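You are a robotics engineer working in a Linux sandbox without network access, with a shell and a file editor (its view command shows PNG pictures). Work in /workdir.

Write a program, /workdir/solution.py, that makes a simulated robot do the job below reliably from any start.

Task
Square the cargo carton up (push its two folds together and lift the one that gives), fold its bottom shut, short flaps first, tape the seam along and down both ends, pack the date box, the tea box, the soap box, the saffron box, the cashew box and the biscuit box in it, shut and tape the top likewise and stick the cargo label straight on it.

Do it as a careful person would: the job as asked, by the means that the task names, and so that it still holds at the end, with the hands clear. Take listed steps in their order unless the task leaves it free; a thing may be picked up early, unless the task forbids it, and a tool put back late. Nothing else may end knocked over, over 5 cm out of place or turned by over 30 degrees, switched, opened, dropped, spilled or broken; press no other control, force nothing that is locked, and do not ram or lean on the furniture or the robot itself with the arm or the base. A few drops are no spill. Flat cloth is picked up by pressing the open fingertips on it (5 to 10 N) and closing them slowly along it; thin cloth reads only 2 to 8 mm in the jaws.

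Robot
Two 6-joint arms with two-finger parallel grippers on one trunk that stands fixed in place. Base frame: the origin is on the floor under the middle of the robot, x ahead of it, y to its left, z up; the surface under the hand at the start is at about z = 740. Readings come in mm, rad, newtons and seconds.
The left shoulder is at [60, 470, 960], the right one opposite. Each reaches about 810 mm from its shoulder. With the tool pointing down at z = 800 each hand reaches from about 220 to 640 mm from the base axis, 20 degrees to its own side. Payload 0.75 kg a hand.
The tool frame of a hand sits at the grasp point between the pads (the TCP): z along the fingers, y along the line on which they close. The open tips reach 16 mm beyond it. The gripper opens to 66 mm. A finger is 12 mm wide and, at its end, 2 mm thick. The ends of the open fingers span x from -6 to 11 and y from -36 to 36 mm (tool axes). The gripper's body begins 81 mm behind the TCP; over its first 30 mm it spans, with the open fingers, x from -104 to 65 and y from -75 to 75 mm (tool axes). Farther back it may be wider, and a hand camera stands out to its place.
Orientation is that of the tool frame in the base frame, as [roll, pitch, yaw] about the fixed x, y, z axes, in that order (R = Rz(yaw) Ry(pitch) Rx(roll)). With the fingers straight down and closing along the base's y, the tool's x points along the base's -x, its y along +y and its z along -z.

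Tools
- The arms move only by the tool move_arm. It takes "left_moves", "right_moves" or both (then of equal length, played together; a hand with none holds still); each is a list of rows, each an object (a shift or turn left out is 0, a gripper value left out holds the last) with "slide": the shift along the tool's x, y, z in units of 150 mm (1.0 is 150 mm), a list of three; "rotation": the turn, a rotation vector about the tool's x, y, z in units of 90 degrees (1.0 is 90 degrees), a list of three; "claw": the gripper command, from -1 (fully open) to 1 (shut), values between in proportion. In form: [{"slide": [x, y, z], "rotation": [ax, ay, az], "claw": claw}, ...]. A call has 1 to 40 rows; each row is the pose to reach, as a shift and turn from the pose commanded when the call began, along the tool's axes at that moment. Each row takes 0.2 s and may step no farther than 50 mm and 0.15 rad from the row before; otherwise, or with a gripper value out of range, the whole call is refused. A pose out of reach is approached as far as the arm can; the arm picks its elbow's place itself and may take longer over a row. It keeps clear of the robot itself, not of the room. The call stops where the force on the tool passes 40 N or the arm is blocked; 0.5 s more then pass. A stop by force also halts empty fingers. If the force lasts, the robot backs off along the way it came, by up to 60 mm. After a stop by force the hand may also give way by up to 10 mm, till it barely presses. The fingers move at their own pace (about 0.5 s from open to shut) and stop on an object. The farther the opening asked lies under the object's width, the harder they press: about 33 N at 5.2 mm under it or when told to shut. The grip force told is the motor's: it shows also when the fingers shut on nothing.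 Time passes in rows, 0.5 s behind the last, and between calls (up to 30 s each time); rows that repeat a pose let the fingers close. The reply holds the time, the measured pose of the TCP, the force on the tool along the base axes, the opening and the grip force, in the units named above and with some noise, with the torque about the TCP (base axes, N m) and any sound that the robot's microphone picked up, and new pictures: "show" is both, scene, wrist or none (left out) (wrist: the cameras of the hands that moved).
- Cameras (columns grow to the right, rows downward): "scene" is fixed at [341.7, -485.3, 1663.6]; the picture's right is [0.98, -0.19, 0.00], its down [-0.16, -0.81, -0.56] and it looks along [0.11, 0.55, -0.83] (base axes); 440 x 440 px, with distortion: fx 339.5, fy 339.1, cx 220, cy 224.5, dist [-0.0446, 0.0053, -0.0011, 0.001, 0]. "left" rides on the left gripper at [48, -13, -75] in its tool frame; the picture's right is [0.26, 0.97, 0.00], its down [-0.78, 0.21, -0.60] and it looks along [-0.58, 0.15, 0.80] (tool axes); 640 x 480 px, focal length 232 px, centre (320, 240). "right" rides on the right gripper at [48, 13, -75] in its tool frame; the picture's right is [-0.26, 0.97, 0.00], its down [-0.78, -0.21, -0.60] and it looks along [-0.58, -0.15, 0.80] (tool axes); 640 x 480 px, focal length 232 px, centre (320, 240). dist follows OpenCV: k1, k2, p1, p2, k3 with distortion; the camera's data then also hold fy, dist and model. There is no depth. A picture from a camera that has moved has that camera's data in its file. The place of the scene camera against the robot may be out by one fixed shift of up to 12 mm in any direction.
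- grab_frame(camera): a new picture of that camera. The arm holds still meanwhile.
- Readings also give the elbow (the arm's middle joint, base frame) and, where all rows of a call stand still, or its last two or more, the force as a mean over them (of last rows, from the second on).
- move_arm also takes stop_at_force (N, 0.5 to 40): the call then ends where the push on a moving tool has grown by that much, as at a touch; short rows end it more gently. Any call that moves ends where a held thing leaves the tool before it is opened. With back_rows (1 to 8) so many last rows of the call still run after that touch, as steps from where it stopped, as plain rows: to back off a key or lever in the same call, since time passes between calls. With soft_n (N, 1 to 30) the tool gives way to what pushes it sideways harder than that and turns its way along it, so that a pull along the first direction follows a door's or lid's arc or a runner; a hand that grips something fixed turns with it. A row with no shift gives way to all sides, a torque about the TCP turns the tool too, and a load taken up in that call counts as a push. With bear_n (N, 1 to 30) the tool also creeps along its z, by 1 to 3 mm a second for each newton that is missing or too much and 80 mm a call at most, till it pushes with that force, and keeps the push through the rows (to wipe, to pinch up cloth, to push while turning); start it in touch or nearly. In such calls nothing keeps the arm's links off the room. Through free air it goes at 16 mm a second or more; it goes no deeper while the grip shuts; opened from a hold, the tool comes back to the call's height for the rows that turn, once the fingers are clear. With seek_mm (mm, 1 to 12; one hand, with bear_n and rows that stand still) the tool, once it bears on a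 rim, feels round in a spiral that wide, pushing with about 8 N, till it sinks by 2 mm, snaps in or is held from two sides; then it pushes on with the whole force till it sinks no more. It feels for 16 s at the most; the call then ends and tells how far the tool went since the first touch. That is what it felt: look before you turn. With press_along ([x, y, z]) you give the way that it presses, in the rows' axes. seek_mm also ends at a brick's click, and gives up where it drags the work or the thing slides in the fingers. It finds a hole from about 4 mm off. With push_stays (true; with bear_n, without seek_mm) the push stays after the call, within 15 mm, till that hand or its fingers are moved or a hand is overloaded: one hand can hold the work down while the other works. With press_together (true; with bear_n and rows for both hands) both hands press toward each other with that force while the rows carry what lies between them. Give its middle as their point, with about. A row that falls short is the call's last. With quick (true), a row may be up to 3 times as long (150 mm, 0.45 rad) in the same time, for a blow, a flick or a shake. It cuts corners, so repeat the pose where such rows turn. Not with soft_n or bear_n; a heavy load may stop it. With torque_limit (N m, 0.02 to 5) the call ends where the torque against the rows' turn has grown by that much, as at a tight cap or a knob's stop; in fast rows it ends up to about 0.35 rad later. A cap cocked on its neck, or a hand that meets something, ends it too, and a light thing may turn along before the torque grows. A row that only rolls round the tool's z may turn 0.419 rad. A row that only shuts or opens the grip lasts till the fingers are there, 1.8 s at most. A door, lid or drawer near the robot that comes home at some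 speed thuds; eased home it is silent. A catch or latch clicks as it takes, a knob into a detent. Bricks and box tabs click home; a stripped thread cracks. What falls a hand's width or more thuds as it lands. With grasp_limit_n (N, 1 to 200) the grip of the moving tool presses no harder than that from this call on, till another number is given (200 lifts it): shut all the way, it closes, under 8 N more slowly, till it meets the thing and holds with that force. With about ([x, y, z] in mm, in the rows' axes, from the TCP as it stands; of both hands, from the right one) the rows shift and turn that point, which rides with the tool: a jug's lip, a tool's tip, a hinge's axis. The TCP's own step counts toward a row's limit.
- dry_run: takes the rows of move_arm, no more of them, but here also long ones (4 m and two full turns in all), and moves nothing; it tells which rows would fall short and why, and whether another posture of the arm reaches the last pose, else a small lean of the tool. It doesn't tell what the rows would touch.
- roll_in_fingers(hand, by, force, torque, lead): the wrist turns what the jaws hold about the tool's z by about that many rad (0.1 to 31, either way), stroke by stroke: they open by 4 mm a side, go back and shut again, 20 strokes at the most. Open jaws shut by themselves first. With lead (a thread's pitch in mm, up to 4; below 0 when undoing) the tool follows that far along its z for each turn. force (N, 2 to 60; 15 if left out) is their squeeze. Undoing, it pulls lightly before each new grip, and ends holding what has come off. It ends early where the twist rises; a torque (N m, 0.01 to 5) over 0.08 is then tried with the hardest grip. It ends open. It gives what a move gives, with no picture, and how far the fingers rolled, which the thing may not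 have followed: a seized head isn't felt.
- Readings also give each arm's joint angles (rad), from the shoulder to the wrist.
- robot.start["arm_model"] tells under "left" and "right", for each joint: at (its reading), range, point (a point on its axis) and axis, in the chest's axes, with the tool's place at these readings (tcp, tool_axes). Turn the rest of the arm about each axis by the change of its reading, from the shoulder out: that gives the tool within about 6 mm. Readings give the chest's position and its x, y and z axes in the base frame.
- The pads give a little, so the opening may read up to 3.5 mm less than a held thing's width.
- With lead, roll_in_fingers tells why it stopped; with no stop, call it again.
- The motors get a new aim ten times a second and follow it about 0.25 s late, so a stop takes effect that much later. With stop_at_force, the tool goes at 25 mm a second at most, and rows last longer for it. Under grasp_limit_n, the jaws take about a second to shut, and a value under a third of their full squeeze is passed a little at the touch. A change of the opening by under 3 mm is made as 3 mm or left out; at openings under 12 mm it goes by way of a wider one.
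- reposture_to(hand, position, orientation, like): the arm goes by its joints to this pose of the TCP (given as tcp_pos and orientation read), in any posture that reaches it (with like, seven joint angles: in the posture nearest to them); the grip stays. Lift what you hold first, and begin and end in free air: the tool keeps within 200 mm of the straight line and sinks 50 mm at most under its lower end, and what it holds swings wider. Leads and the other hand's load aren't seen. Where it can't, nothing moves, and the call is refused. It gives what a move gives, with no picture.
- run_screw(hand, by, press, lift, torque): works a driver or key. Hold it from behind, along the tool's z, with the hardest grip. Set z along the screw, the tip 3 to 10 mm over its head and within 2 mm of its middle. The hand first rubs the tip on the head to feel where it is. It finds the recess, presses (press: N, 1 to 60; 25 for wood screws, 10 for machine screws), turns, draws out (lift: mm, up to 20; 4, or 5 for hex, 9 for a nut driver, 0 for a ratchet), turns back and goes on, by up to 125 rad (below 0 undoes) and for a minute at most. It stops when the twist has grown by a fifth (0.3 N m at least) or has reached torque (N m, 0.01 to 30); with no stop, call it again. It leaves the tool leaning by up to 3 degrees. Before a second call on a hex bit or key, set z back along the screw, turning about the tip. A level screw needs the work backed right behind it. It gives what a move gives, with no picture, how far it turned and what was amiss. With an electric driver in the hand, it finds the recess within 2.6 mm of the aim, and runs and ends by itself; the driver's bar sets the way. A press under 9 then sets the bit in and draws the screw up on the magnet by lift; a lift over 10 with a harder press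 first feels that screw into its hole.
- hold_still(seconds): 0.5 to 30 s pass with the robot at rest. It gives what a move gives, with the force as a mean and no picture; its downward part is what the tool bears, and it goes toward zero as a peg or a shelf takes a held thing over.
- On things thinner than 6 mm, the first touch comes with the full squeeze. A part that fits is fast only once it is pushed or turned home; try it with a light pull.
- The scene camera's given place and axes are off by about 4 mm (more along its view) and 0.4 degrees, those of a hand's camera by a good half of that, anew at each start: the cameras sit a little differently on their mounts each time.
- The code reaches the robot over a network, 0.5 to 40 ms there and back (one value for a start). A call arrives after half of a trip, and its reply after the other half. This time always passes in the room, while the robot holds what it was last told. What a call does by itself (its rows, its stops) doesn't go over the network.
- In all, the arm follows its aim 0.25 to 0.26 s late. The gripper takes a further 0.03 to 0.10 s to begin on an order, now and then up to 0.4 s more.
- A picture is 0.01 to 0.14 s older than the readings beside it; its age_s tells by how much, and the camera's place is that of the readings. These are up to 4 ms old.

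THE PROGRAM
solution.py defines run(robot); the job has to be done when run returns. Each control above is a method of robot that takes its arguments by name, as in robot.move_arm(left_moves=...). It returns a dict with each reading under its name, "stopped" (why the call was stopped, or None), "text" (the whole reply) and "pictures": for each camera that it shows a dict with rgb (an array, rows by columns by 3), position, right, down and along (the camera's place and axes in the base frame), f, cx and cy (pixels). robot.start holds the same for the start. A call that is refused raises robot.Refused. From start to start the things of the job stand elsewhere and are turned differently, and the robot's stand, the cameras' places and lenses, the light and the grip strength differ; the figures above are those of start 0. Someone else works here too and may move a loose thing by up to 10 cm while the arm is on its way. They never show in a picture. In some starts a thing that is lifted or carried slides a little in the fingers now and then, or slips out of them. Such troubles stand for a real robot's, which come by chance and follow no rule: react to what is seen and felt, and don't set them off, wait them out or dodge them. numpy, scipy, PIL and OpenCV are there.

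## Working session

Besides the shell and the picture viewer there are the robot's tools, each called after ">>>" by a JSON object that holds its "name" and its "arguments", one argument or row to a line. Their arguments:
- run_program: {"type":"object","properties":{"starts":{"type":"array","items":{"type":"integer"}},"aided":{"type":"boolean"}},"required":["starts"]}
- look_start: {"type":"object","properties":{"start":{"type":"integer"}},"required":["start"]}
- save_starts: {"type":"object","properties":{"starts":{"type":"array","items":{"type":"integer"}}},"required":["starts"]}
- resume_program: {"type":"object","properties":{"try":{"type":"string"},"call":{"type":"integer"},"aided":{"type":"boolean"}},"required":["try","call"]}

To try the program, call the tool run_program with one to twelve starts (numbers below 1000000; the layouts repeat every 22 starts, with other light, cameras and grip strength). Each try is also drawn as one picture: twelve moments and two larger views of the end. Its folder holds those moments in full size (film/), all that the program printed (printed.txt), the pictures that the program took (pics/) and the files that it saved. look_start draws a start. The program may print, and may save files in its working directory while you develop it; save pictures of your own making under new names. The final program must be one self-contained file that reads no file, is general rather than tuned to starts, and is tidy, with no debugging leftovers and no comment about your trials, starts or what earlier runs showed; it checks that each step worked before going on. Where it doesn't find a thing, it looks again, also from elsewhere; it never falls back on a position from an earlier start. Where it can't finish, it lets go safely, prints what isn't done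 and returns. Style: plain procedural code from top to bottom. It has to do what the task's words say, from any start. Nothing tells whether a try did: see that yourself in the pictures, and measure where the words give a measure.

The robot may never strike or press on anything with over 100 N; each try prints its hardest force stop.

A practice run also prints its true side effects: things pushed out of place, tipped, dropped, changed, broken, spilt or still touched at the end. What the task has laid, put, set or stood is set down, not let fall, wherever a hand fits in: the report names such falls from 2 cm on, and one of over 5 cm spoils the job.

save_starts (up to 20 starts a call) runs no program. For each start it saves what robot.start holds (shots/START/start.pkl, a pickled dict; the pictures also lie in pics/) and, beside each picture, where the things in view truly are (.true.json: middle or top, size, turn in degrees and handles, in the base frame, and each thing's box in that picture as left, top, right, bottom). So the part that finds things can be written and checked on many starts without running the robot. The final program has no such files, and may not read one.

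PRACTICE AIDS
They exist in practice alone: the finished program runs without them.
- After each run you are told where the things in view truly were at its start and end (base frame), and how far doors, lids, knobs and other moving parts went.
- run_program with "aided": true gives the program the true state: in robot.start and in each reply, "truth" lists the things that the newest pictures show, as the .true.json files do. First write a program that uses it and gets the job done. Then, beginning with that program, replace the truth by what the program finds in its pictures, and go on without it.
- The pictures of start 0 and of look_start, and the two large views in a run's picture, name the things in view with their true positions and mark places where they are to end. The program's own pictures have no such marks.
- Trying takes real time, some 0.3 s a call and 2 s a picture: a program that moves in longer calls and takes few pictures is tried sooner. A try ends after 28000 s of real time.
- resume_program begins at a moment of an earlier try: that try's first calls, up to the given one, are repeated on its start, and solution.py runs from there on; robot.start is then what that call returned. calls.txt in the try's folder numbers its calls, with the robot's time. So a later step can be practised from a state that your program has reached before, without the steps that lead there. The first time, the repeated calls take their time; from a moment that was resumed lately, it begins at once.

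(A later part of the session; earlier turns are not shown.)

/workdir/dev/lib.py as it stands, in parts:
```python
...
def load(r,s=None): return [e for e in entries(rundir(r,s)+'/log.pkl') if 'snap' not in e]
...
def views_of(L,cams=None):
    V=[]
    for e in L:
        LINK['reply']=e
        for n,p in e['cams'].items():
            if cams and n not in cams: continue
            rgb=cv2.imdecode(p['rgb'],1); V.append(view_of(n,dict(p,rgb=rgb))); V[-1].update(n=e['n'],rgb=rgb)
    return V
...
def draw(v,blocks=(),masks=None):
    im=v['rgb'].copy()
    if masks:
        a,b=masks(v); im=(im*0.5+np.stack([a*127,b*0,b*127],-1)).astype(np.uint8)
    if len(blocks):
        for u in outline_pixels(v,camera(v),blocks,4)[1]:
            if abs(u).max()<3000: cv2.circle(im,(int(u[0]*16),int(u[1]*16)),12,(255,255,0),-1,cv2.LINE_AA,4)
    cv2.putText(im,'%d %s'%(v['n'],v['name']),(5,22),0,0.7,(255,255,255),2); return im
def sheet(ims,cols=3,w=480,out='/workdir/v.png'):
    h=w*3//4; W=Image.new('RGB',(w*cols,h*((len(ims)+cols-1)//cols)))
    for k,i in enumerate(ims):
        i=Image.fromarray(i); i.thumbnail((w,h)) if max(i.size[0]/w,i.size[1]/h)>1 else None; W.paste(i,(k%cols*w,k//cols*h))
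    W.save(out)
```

```bash
cd /workdir; sed -n '/== tape1/,/^277/p' runs/099_start114/out.txt | grep -E 'roll|gun \[|snap' | cut -c1-130; sed -n 1612,1620p runs/099_start114/solution.py | cut -c1-130; grep -c 'tape False' runs/09[0-9]*/out.txt | grep -v ':0'; grep -h 'tape False' runs/09[0-9]*/out.txt | cut -c1-120
```

```text
142 drag gun [ 566.7 -338.1   80.4] [ 526.7 -338.1   80.4]
147 locate gun [ 566.7 -338.    80.3] off 0 err [0.6 2.9 0.3] calls 2
163 gun [-0.4 -6.7 -1.3 -2.6  0.1  8.3] score 0.74 gap 22 [ 3.9 -3.5 -1.3]
166 gun [-0.5 -6.7 -1.3 -2.5  0.4  8.5] score 0.70 gap 22 [8.8 7.1 3.2]
176 roll [-136  -52   80    8] [-123    1  -53] F [-6 -6 -2]  
177 roll [-123   -5   78    8] [-116   -1    0] F [-3  5 -6] riprip 
178 roll [-97  22  78] [-97   2  21] F [-2 -7 -1]  
179 gun [-0.9 -6.4 -0.9 -2.3  0.2 10.8] score 0.69 gap 22 [8.4 7.6 2.5]
180 roll [-96  14  78   0   9] [-97   4   8] F [1 3 3] rip 
181 roll [15  8 80  3  9] [18  4 10] F [-2  5  1] ripriprip 
184 gun [-0.2 -7.1 -1.2 -2.   0.5 10.4] score 0.72 gap 22 [7.2 7.1 2.9]
185 roll [104   6  38   2   8] [109   6   0] F [-4  5 -2] ripripriprip 
187 roll [114   2  38   4   7] [123   3   0] F [ 3 -3  3] rip 
188 roll [141 -18  39   2] [147   3 -23] F [ 1  0 -4]  
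189 roll [136 -20  38  -9] [118   4 -27] F [11 -8 -2]  
190 roll [118 -64  38  -9   1] [118   4 -65] F [11 -4 -4]  
191 !! tape_seam/lay_tape:1616 None heard: snap
191 roll [158 -74  70] [167   2 -70] F [-2  4 -3]  SNAP
192 roll [175 -20  75] [175   1 -20] F [-2  4 -4]  
229 gun [-0.7 -6.1 -1.4 -0.8 -0.   9.5] score 0.72 gap 22 [ 4.  -4.  -1.7]
232 gun [-0.5 -6.3 -1.3 -1.   0.6 10.3] score 0.71 gap 22 [9.4 6.7 3.6]
242 roll [-136  -52   80    8] [-123    1  -53] F [-5 -2 -4]  
243 roll [-123   -5   78    8] [-117   -3    1] F [-3  7 -5] riprip 
244 roll [-97  22  78] [-98   1  20] F [-1 -7  0]  
245 gun [-1.  -5.9 -0.9 -0.3  0.4 12.4] score 0.72 gap 22 [8.4 7.8 2.5]
246 roll [-96  14  78   0   9] [-97   2   8] F [-2 -4  9] rip 
247 roll [15  8 80  3  9] [21  5  9] F [-2  4  0] ripriprip 
250 gun [-0.3 -6.7 -1.3 -0.3  0.7 12.3] score 0.74 gap 22 [7.3 6.7 2.6]
251 roll [104   6  38   2   8] [111   5   1] F [0 0 1] ripriprip 
253 roll [114   3  38   4   7] [124   4   1] F [-1  0  2] rip 
254 roll [141 -17  39   2] [150   2 -18] F [ 1  0 -2]  
255 roll [136 -19  38  -9] [116   3 -18] F [ 4 -1 -4] rip 
256 roll [116 -63  38  -9   1] [116   2 -66] F [11 -1  1] rip 
257 roll [156 -74  70] [164   0 -69] F [-1  4 -4]  
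258 roll [175 -20  75] [175   1 -18] F [-2  6 -7]  
261 !! tape_seam/put_gun_down/travel:481 None heard: snap
    roll((118, z + 2, 38, 4), (140, z, 39, 3), (141, z - 18, 39, 2), step=4)
    x = roll((END, z - 20, 38), (END, z - 20, 38, -9), step=3)[0]
    need(abs(x - 124) < 16, 'the roller does not meet the near end')
    roll((x, z - 12 - TAIL, 38, -9, 1), step=4)
    roll((x + 2, -TAIL, 48, -5), (x + 14, -60, 54, -2), (x + 20, -68, 58, -2), (x + 22, -74, 62, -2),
         (x + 24, -76, 70, -2), (x + 40, -74, 70))
    roll((175, -20, 75))
    glide('left', beside_seam(2), beside_seam(30), moved(beside_seam(70), CARTON['axes'] @ [10, -72, 0]), step=10, free=True)
    park('left')
runs/090_start46/out.txt:2
runs/090_start53/out.txt:2
runs/090_start55/out.txt:2
runs/090_start56/out.txt:1
runs/090_start57/out.txt:1
runs/090_start58/out.txt:1
runs/090_start59/out.txt:2
runs/090_start60/out.txt:1
runs/090_start61/out.txt:2
runs/090_start62/out.txt:1
runs/090_start63/out.txt:2
runs/090_start66/out.txt:1
runs/091_start69/out.txt:1
runs/091_start74/out.txt:1
runs/091_start76/out.txt:1
runs/092_start79/out.txt:1
runs/092_start80/out.txt:1
runs/092_start81/out.txt:4
runs/092_start82/out.txt:1
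runs/092_start83/out.txt:1
runs/092_start84/out.txt:1
runs/092_start85/out.txt:1
runs/092_start88/out.txt:2
runs/092_start89/out.txt:1
runs/092_start90/out.txt:1
runs/093_start80/out.txt:1
runs/093_start81/out.txt:1
runs/093_start84/out.txt:1
runs/093_start85/out.txt:1
runs/093_start88/out.txt:1
runs/094_start80/out.txt:1
runs/094_start88/out.txt:1
runs/095_start80/out.txt:1
runs/095_start88/out.txt:1
runs/097_start104/out.txt:1
runs/097_start110/out.txt:1
runs/099_start114/out.txt:1
178 tape False [0.0, 0.0, 0.0, 0.0, 0.03, 0.0, 0.01, 0.0, 0.0, 0.0, 0.0, 0.0, 0.0, 0.0]
253 tape False [0.73, 0.0, 0.88, 0.91, 0.0, 0.91, 0.91, 0.0, 0.91, 0.89, 0.0, 0.87, 0.91, 0.0]
170 tape False [0.0, 0.0, 0.0, 0.0, 0.03, 0.0, 0.0, 0.0, 0.0, 0.0, 0.0, 0.0, 0.0, 0.0]
292 tape False [0.78, 0.0, 0.91, 0.91, 0.0, 0.91, 0.91, 0.37, 0.91, 0.91, 0.67, 0.91, 0.91, 0.43]
168 tape False [0.0, 0.0, 0.0, 0.0, 0.03, 0.0, 0.03, 0.0, 0.0, 0.0, 0.0, 0.0, 0.0, 0.0]
243 tape False [0.69, 0.05, 0.91, 0.91, 0.0, 0.91, 0.91, 0.25, 0.91, 0.91, 0.87, 0.89, 0.91, 0.22]
197 tape False [0.0, 0.0, 0.0, 0.0, 0.0, 0.0, 0.0, 0.0, 0.0, 0.0, 0.0, 0.0, 0.0, 0.0]
170 tape False [0.0, 0.0, 0.0, 0.0, 0.0, 0.06, 0.02, 0.0, 0.04, 0.0, 0.0, 0.0, 0.0, 0.0]
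171 tape False [0.0, 0.0, 0.0, 0.0, 0.04, 0.0, 0.0, 0.0, 0.0, 0.0, 0.0, 0.0, 0.0, 0.0]
170 tape False [0.0, 0.0, 0.0, 0.0, 0.02, 0.0, 0.03, 0.0, 0.0, 0.0, 0.0, 0.0, 0.0, 0.0]
244 tape False [0.89, 0.04, 0.86, 0.91, 0.35, 0.91, 0.91, 0.91, 0.91, 0.91, 0.9, 0.69, 0.91, 0.0]
170 tape False [0.0, 0.0, 0.0, 0.0, 0.0, 0.01, 0.02, 0.0, 0.0, 0.0, 0.0, 0.0, 0.0, 0.0]
171 tape False [0.0, 0.0, 0.0, 0.0, 0.01, 0.0, 0.0, 0.0, 0.0, 0.0, 0.0, 0.0, 0.0, 0.0]
274 tape False [0.6, 0.0, 0.91, 0.88, 0.01, 0.91, 0.91, 0.66, 0.91, 0.53, 0.87, 0.83, 0.0, 0.91]
172 tape False [0.0, 0.0, 0.0, 0.0, 0.01, 0.0, 0.02, 0.0, 0.0, 0.0, 0.0, 0.0, 0.0, 0.0]
178 tape False [0.0, 0.0, 0.0, 0.0, 0.0, 0.0, 0.01, 0.0, 0.0, 0.0, 0.0, 0.0, 0.0, 0.0]
269 tape False [0.63, 0.45, 0.91, 0.9, 0.01, 0.91, 0.91, 0.0, 0.91, 0.91, 0.4, 0.91, 0.91, 0.0]
188 tape False [0.0, 0.0, 0.0, 0.0, 0.0, 0.0, 0.01, 0.0, 0.0, 0.0, 0.0, 0.0, 0.0, 0.0]
208 tape False [0.0, 0.0, 0.0, 0.0, 0.08, 0.0, 0.0, 0.0, 0.0, 0.0, 0.0, 0.0, 0.0, 0.0]
174 tape False [0.0, 0.0, 0.0, 0.0, 0.0, 0.0, 0.0, 0.0, 0.0, 0.0, 0.0, 0.0, 0.0, 0.0]
167 tape False [0.0, 0.0, 0.0, 0.0, 0.01, 0.0, 0.0, 0.0, 0.0, 0.0, 0.0, 0.0, 0.0, 0.0]
169 tape False [0.0, 0.0, 0.0, 0.0, 0.04, 0.0, 0.01, 0.0, 0.0, 0.0, 0.0, 0.0, 0.0, 0.0]
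178 tape False [0.0, 0.0, 0.0, 0.0, 0.03, 0.0, 0.02, 0.0, 0.0, 0.0, 0.0, 0.0, 0.0, 0.0]
175 tape False [0.0, 0.0, 0.0, 0.0, 0.03, 0.0, 0.0, 0.0, 0.0, 0.0, 0.0, 0.0, 0.0, 0.0]
292 tape False [0.5, 0.0, 0.37, 0.74, 0.01, 0.14, 0.88, 0.27, 0.54, 0.9, 0.07, 0.0, 0.91, 0.9]
349 tape False [0.48, 0.0, 0.32, 0.75, 0.0, 0.34, 0.88, 0.2, 0.51, 0.9, 0.03, 0.0, 0.91, 0.91]
405 tape False [0.47, 0.0, 0.41, 0.74, 0.0, 0.37, 0.88, 0.24, 0.52, 0.91, 0.07, 0.0, 0.91, 0.91]
189 tape False [0.0, 0.0, 0.0, 0.0, 0.07, 0.0, 0.0, 0.0, 0.0, 0.0, 0.0, 0.0, 0.0, 0.01]
176 tape False [0.0, 0.0, 0.0, 0.0, 0.0, 0.0, 0.0, 0.0, 0.0, 0.0, 0.0, 0.0, 0.0, 0.0]
197 tape False [0.0, 0.0, 0.0, 0.0, 0.0, 0.0, 0.0, 0.01, 0.0, 0.0, 0.0, 0.0, 0.0, 0.0]
190 tape False [0.0, 0.0, 0.0, 0.0, 0.0, 0.0, 0.0, 0.0, 0.0, 0.0, 0.0, 0.0, 0.0, 0.01]
188 tape False [0.0, 0.0, 0.0, 0.0, 0.0, 0.0, 0.02, 0.0, 0.0, 0.0, 0.0, 0.0, 0.0, 0.0]
271 tape False [0.0, 0.0, 0.0, 0.0, 0.07, 0.0, 0.02, 0.0, 0.0, 0.0, 0.0, 0.0, 0.0, 0.0]
187 tape False [0.0, 0.0, 0.0, 0.0, 0.0, 0.0, 0.0, 0.0, 0.0, 0.0, 0.0, 0.0, 0.0, 0.0]
171 tape False [0.0, 0.0, 0.0, 0.0, 0.0, 0.0, 0.0, 0.0, 0.0, 0.0, 0.0, 0.0, 0.0, 0.0]
181 tape False [0.0, 0.0, 0.0, 0.0, 0.0, 0.0, 0.01, 0.0, 0.0]
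183 tape False [0.0, 0.0, 0.0, 0.0, 0.0, 0.0, 0.0, 0.0, 0.0]
178 tape False [0.0, 0.0, 0.0, 0.0, 0.08, 0.0, 0.0, 0.0, 0.0]
187 tape False [0.0, 0.0, 0.0, 0.0, 0.0, 0.0, 0.0, 0.0, 0.0]
198 tape False [0.0, 0.0, 0.0, 0.0, 0.0, 0.0, 0.03, 0.0, 0.0]
181 tape False [0.0, 0.0, 0.0, 0.0, 0.0, 0.0, 0.0, 0.0, 0.0]
197 tape False [0.0, 0.0, 0.0, 0.0, 0.0, 0.0, 0.0, 0.0, 0.0]
188 tape False [0.0, 0.0, 0.0, 0.0, 0.0, 0.0, 0.01, 0.0, 0.0]
207 tape False [0.0, 0.0, 0.0, 0.0, 0.0, 0.0, 0.03, 0.0, 0.0]
178 tape False [0.0, 0.0, 0.0, 0.0, 0.0, 0.0, 0.0, 0.0, 0.0]
214 tape False [0.0, 0.0, 0.0, 0.0, 0.0, 0.0, 0.0, 0.0, 0.0]
220 tape False [0.8, 0.91, 0.91, 0.91, 0.0, 0.77, 0.91, 0.91, 0.91, 0.0, 0.08]
```

```bash
cd /workdir; cat > /tmp/a.py <<'E'
exec(open('/workdir/dev/lib.py').read())
L=load('099',114)
V=views_of([e for e in L if 'tape_holds' in e['tag'] or 'tape_holds' in L[max(0,e['n']-1)]['tag'] and 200<e['n']<280])
V=[v for v in V if v['name']=='left' and v['n']<280]
print([(v['n'],v['name']) for v in V])
sheet([draw(v) for v in V][:6],3,600)
E
python3 /tmp/a.py; for r in 096 099; do for f in runs/${r}_start*/out.txt; do grep -E '^[0-9]+ roll \[(1[23][0-9] -[12][0-9]  38  -9|1[12][0-9] -[56][0-9]  38  -9   1|141 )' $f | awk '{printf "%s ", ($NF ~ /rip/ ? $NF : "-")}'; echo -n '| '; done; echo; done
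```

```text
[(204, 'left'), (208, 'left'), (213, 'left'), (217, 'left'), (270, 'left'), (274, 'left')]
- rip - - rip - | - rip rip - rip - | - - rip - rip - | - rip rip - rip - | - rip - - rip - | - rip rip - rip - | - rip rip - rip - | - rip rip - rip - | - rip rip - rip - | - rip rip - rip - | - rip rip - rip - | - rip rip - rip - | 
- rip rip - rip - | - - - - rip rip - rip - | - rip rip - rip - | - rip rip - rip - | - rip rip - rip - | - rip rip - rip - | - rip rip - rip - | - rip rip - rip - | | - rip rip - rip - | - rip rip - rip - | - rip rip - rip - | 
```

View /workdir/v.png

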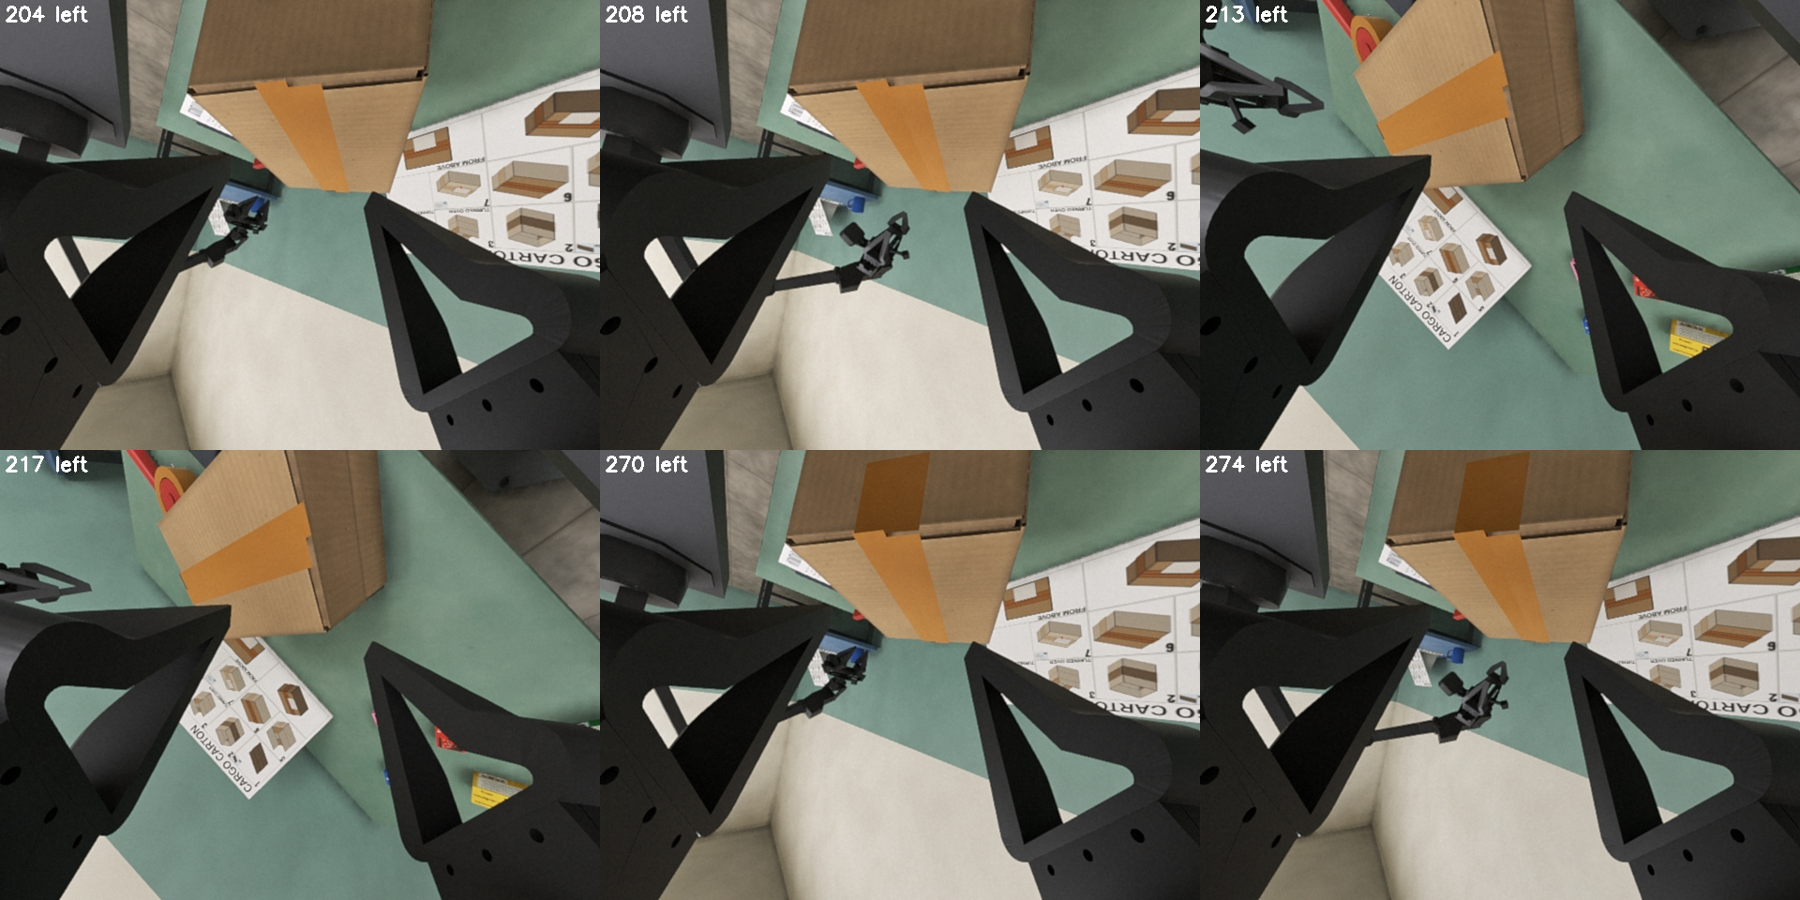

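```bash
cd /workdir; grep -h 'snap' runs/09[69]*/out.txt | grep '!!' | awk '{print $3}' | sort | uniq -c
```

```text
     14 tape_seam/lay_tape:1602
     11 tape_seam/lay_tape:1616
     22 tape_seam/put_gun_down/travel:481
```

```bash
cd /workdir; cat > /tmp/a.py <<'E'
import glob,re,numpy as np
np.set_printoptions(precision=1,suppress=True,linewidth=200)
R={0:[],1:[]};N={0:[],1:[]}
for f in sorted(glob.glob('/workdir/runs/09[1-9]*/out.txt')):
    t=open(f).read().split('\n'); st=0
    for i,l in enumerate(t):
        if '== tape2' in l: st=1
        if re.match(r'\d+ roll \[114 ',l):
            rows=[x for x in t[i-1:i+4]]
            if not all(' roll ' in x for x in rows): continue
            v=[[np.array(y.split(),float) for y in re.findall(r'\[([^\]]*)\]',x)] for x in rows]
            g=[x for x in t[:i] if ' gun [' in x and 'score' in x][-1]
            gv=np.array(re.findall(r'\[([^\]]*)\]',g)[0].split(),float)
            R[st].append(np.r_[v[0][1][[0,2]],v[1][1][[0,2]],v[2][1][[0,2]],v[3][1][[0,2]],v[4][1][[0,2]],v[3][2][0],v[4][2][0],gv[[1,3,5]]]);N[st].append(f[14:26])
for st in R:
    A=np.array(R[st]); print(len(A)); print(A.mean(0)); print(A.std(0)); print(A.min(0)); print(A.max(0))
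    for n,a in zip(N[st],A):
        if '114' in n: print(n,a)
E
python3 /tmp/a.py
```

```text
49
[107.    3.8 124.4   2.5 149.1 -16.9 121.9 -18.3 119.5 -62.5   7.2  10.6  -0.2  -0.4   8.1]
[1.5 2.6 3.6 2.8 1.6 4.  2.8 4.  2.1 2.9 2.8 2.4 6.6 1.2 2.3]
[103.   -2.  120.   -5.  146.  -26.  116.  -27.  115.  -67.   -1.    5.   -7.9  -3.5   3.3]
[111.    8.  134.    7.  153.  -10.  128.  -11.  124.  -56.   12.   14.    9.8   3.   13. ]
099_start114 [109.    0.  123.    0.  147.  -23.  118.  -27.  118.  -65.   11.   11.   -7.1  -2.   10.4]
099_start114 [111.    1.  124.    1.  150.  -18.  116.  -18.  116.  -66.    4.   11.   -6.7  -0.3  12.3]
23
[106.6   4.3 128.2  -0.5 149.8 -15.  121.5 -18.7 119.3 -63.    5.3   8.6  -0.6  -0.1   8.6]
[1.1 2.7 4.4 3.5 1.3 3.7 2.7 3.4 2.5 3.3 1.8 1.8 6.  1.5 2.2]
[104.   -1.  121.  -11.  147.  -23.  116.  -26.  113.  -70.    2.    6.   -7.2  -2.4   4.1]
[109.    8.  134.    6.  152.  -10.  126.  -13.  124.  -58.   10.   12.    8.8   3.1  13.6]
099_start114 [109.   -1.  121.    0.  148.  -23.  118.  -26.  118.  -66.    7.    8.   -5.9  -1.3  10.2]
```

```bash
cd /workdir; cp -r src src_099; dev/b.sh "SHOW={}"; cat src/p8.py
```

```text
# ---------------------------------------------------------------- the label

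LABEL_ACROSS = 42   # from the seam to the label's middle


def label_hold(middle, axes, pitch, bend, gap, shift=(0, 0, 0), lie=(0, 0, 0)):
    """The lower finger under the label's near third, which is bent up by an angle; lie is its shift and turn in the fingers."""
    way = axes @ ry(pitch)[:, 0]
    tool = frame(way, np.cross(UP, way))
    point = middle + axes @ (np.array([-19 - 38 * cos(bend), 0, 38 * sin(bend)]) + shift)
    return at(point, tool @ ry(-lie[2]), (2 + lie[0], -gap / 2 * np.sign(tool[2, 1]), 2 + lie[1]))


def on_feeder(pitch, bend, gap, shift=(0, 0, 0)):
    return label_hold(beside(PLACE['label'], 0, 0, LABEL_HEIGHT), rz(PLACE['label'][2]), pitch, bend, gap, shift)


def label_approach(pitch):
    return [on_feeder(pitch, 0, 66, shift) for shift in ((-16, 0, 45), (-8 - 14 * cos(pitch), 0, 0), (0, 0, 0))]


def label_peel(pitch):
    return [on_feeder(pitch, pitch, 0, shift) for shift in ((0, 0, 0), (8, 0, 15), (14, 0, 35), (14, 0, 70), (14, 0, 110), (14, 0, 150))]


def label_cost(pitch):
    run = best_run('right', label_approach(pitch) + label_peel(pitch))[1]
    cramped = lack_of_room('right', label_approach(pitch)[:2] + [on_feeder(pitch, pitch, 16)], 66, ('label',), 16)
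    return pitch / 5 + (1000 if run is None else strain(run)) + cramped


def take_label():
    """Scoop up the end of the label that stands out from the feeder, pinch it and peel the label off."""
    for _ in range(5):
        pitch = min(range(55, 76, 5), key=label_cost)
        if not come_over('label', {'right': label_approach(pitch) + label_peel(pitch)}, 66):
            continue
        glide('right', label_approach(pitch)[1], step=8, free=True)
        settle('right')
        glide('right', label_approach(pitch)[2], step=5)
        bends = list(range(5, pitch + 1, 5)) + [pitch] * 5
        gaps = list(np.interp(bends[:-5], [0, pitch], [66, 16])) + [10, 5, 0, 0, 0]
        play({'right': [on_feeder(pitch, bend, gap) for bend, gap in zip(bends, gaps)]}, {'right': gaps})
        ARM['right']['taken'] = aim_of('right')
        glide('right', *label_peel(pitch)[1:], step=6)
        carry('right', [(0, 0, 25, 42), (0, 0, 70, 42)])
        return
    need(False, 'the label cannot be picked up')


def over_carton(shift, lie=(0, 0, 0), gap=0):
    return label_hold(on_top(0, LABEL_ACROSS, 0), CARTON['axes'], 40, 40, gap, shift, lie)


def see_label():
    """The shift and turn of the label in the right hand's fingers, or None if it is not there."""
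    point, axes, _ = pose_of('right')

    def model(values):
        edge, own, blocks = point + axes @ [2 + values[0], 0, 2 + values[1]], axes @ ry(values[2]), []
        for bend in (0, *values[3:]):
            own = own @ rx(bend)
            blocks.append(block(edge + 19 * own[:, 2], own, (38, 0.2, 19)))
            edge = edge + 38 * own[:, 2]
        return blocks

    for eye in ((150, 0, 190), (110, -90, 210)):
        views = look('left', on_top(*eye), on_top(0, LABEL_ACROSS, 60), CARTON['axes'][:, 1])
        values = fit(views, model, np.zeros(5), [8, 8, 8, 15, 15], white_on_rest, (40, 20, 10, 4), 4.0)
        if agreement(views, model(values), white_on_rest, 4.0) > 0.6:
            return values[:3]
    return None


def dab(x, z, down=0):
    return at(on_top(x, LABEL_ACROSS - 3, z), lean(44, -10, 180), (4, 0, 16), -down * UP)


def stick_label(lie):
    """Lay the label along the seam, press its far end down, draw the fingers out and press all of it."""
    see_carton()
    glide('right', over_carton((10, 0, 75), lie), free=True)
    settle('right')
    glide('right', *[over_carton((z / 6, 0, z), lie) for z in (60, 36, 12, 2)], step=5)
    travel('left', dab(55, 50), dab(48, 0), gap=36)
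    glide('left', dab(44, 10), dab(44, 0), dab(44, 0, 7), step=5)
    carry('right')
    gaps = [4, 8, 12, 14, 14]
    play({'right': [over_carton((0, 0, 2), lie, gap) for gap in gaps]}, {'right': gaps})
    pose = aim_of('right')
    glide('right', moved(pose, -50 * pose[1][:, 2] - 15 * CARTON['axes'][:, 0]), step=4)
    glide('right', moved(aim_of('right'), [0, -90, 50]), free=True)
    park('right')
    glide('left', dab(44, 0), dab(44, 18), step=6)
    for x in (15, -10, -30, -48):
        glide('left', dab(x + 6, 30), dab(x, 8), dab(x, 0), dab(x, 0, 8), dab(x, 0, 8), dab(x, 0), dab(x, 30), step=6)


def check_label():
    views = look('left', on_top(60, 0, 220), on_top(0, 20, 0), CARTON['axes'][:, 0])
    see_carton()
    lying_on_top = [block((0, 0, on_top(0, 0, 0.5)[2] - TABLE), np.eye(3), LABEL[0][2])]
    score, place = find(views, lying_on_top, ('white',), 0.3, white_on_rest, range(0, 180, 10),
                        np.r_[on_top(0, LABEL_ACROSS, 0)[:2], heading(CARTON['axes'])])
    need(score > 0.6, 'the label is not seen flat on the carton')
    need(abs(wrap(place[2] - heading(CARTON['axes']), 180)) < 8, 'the label sticks askew')


def label_carton():
    for _ in range(3):
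        take_label()
        travel('right', over_carton((10, 0, 75)), over_carton((0, 0, 2)))
        lie = see_label()
        if lie is not None:
            stick_label(lie)
            check_label()
            return
        carry('right')
    need(False, 'the label does not stay in the fingers')
```

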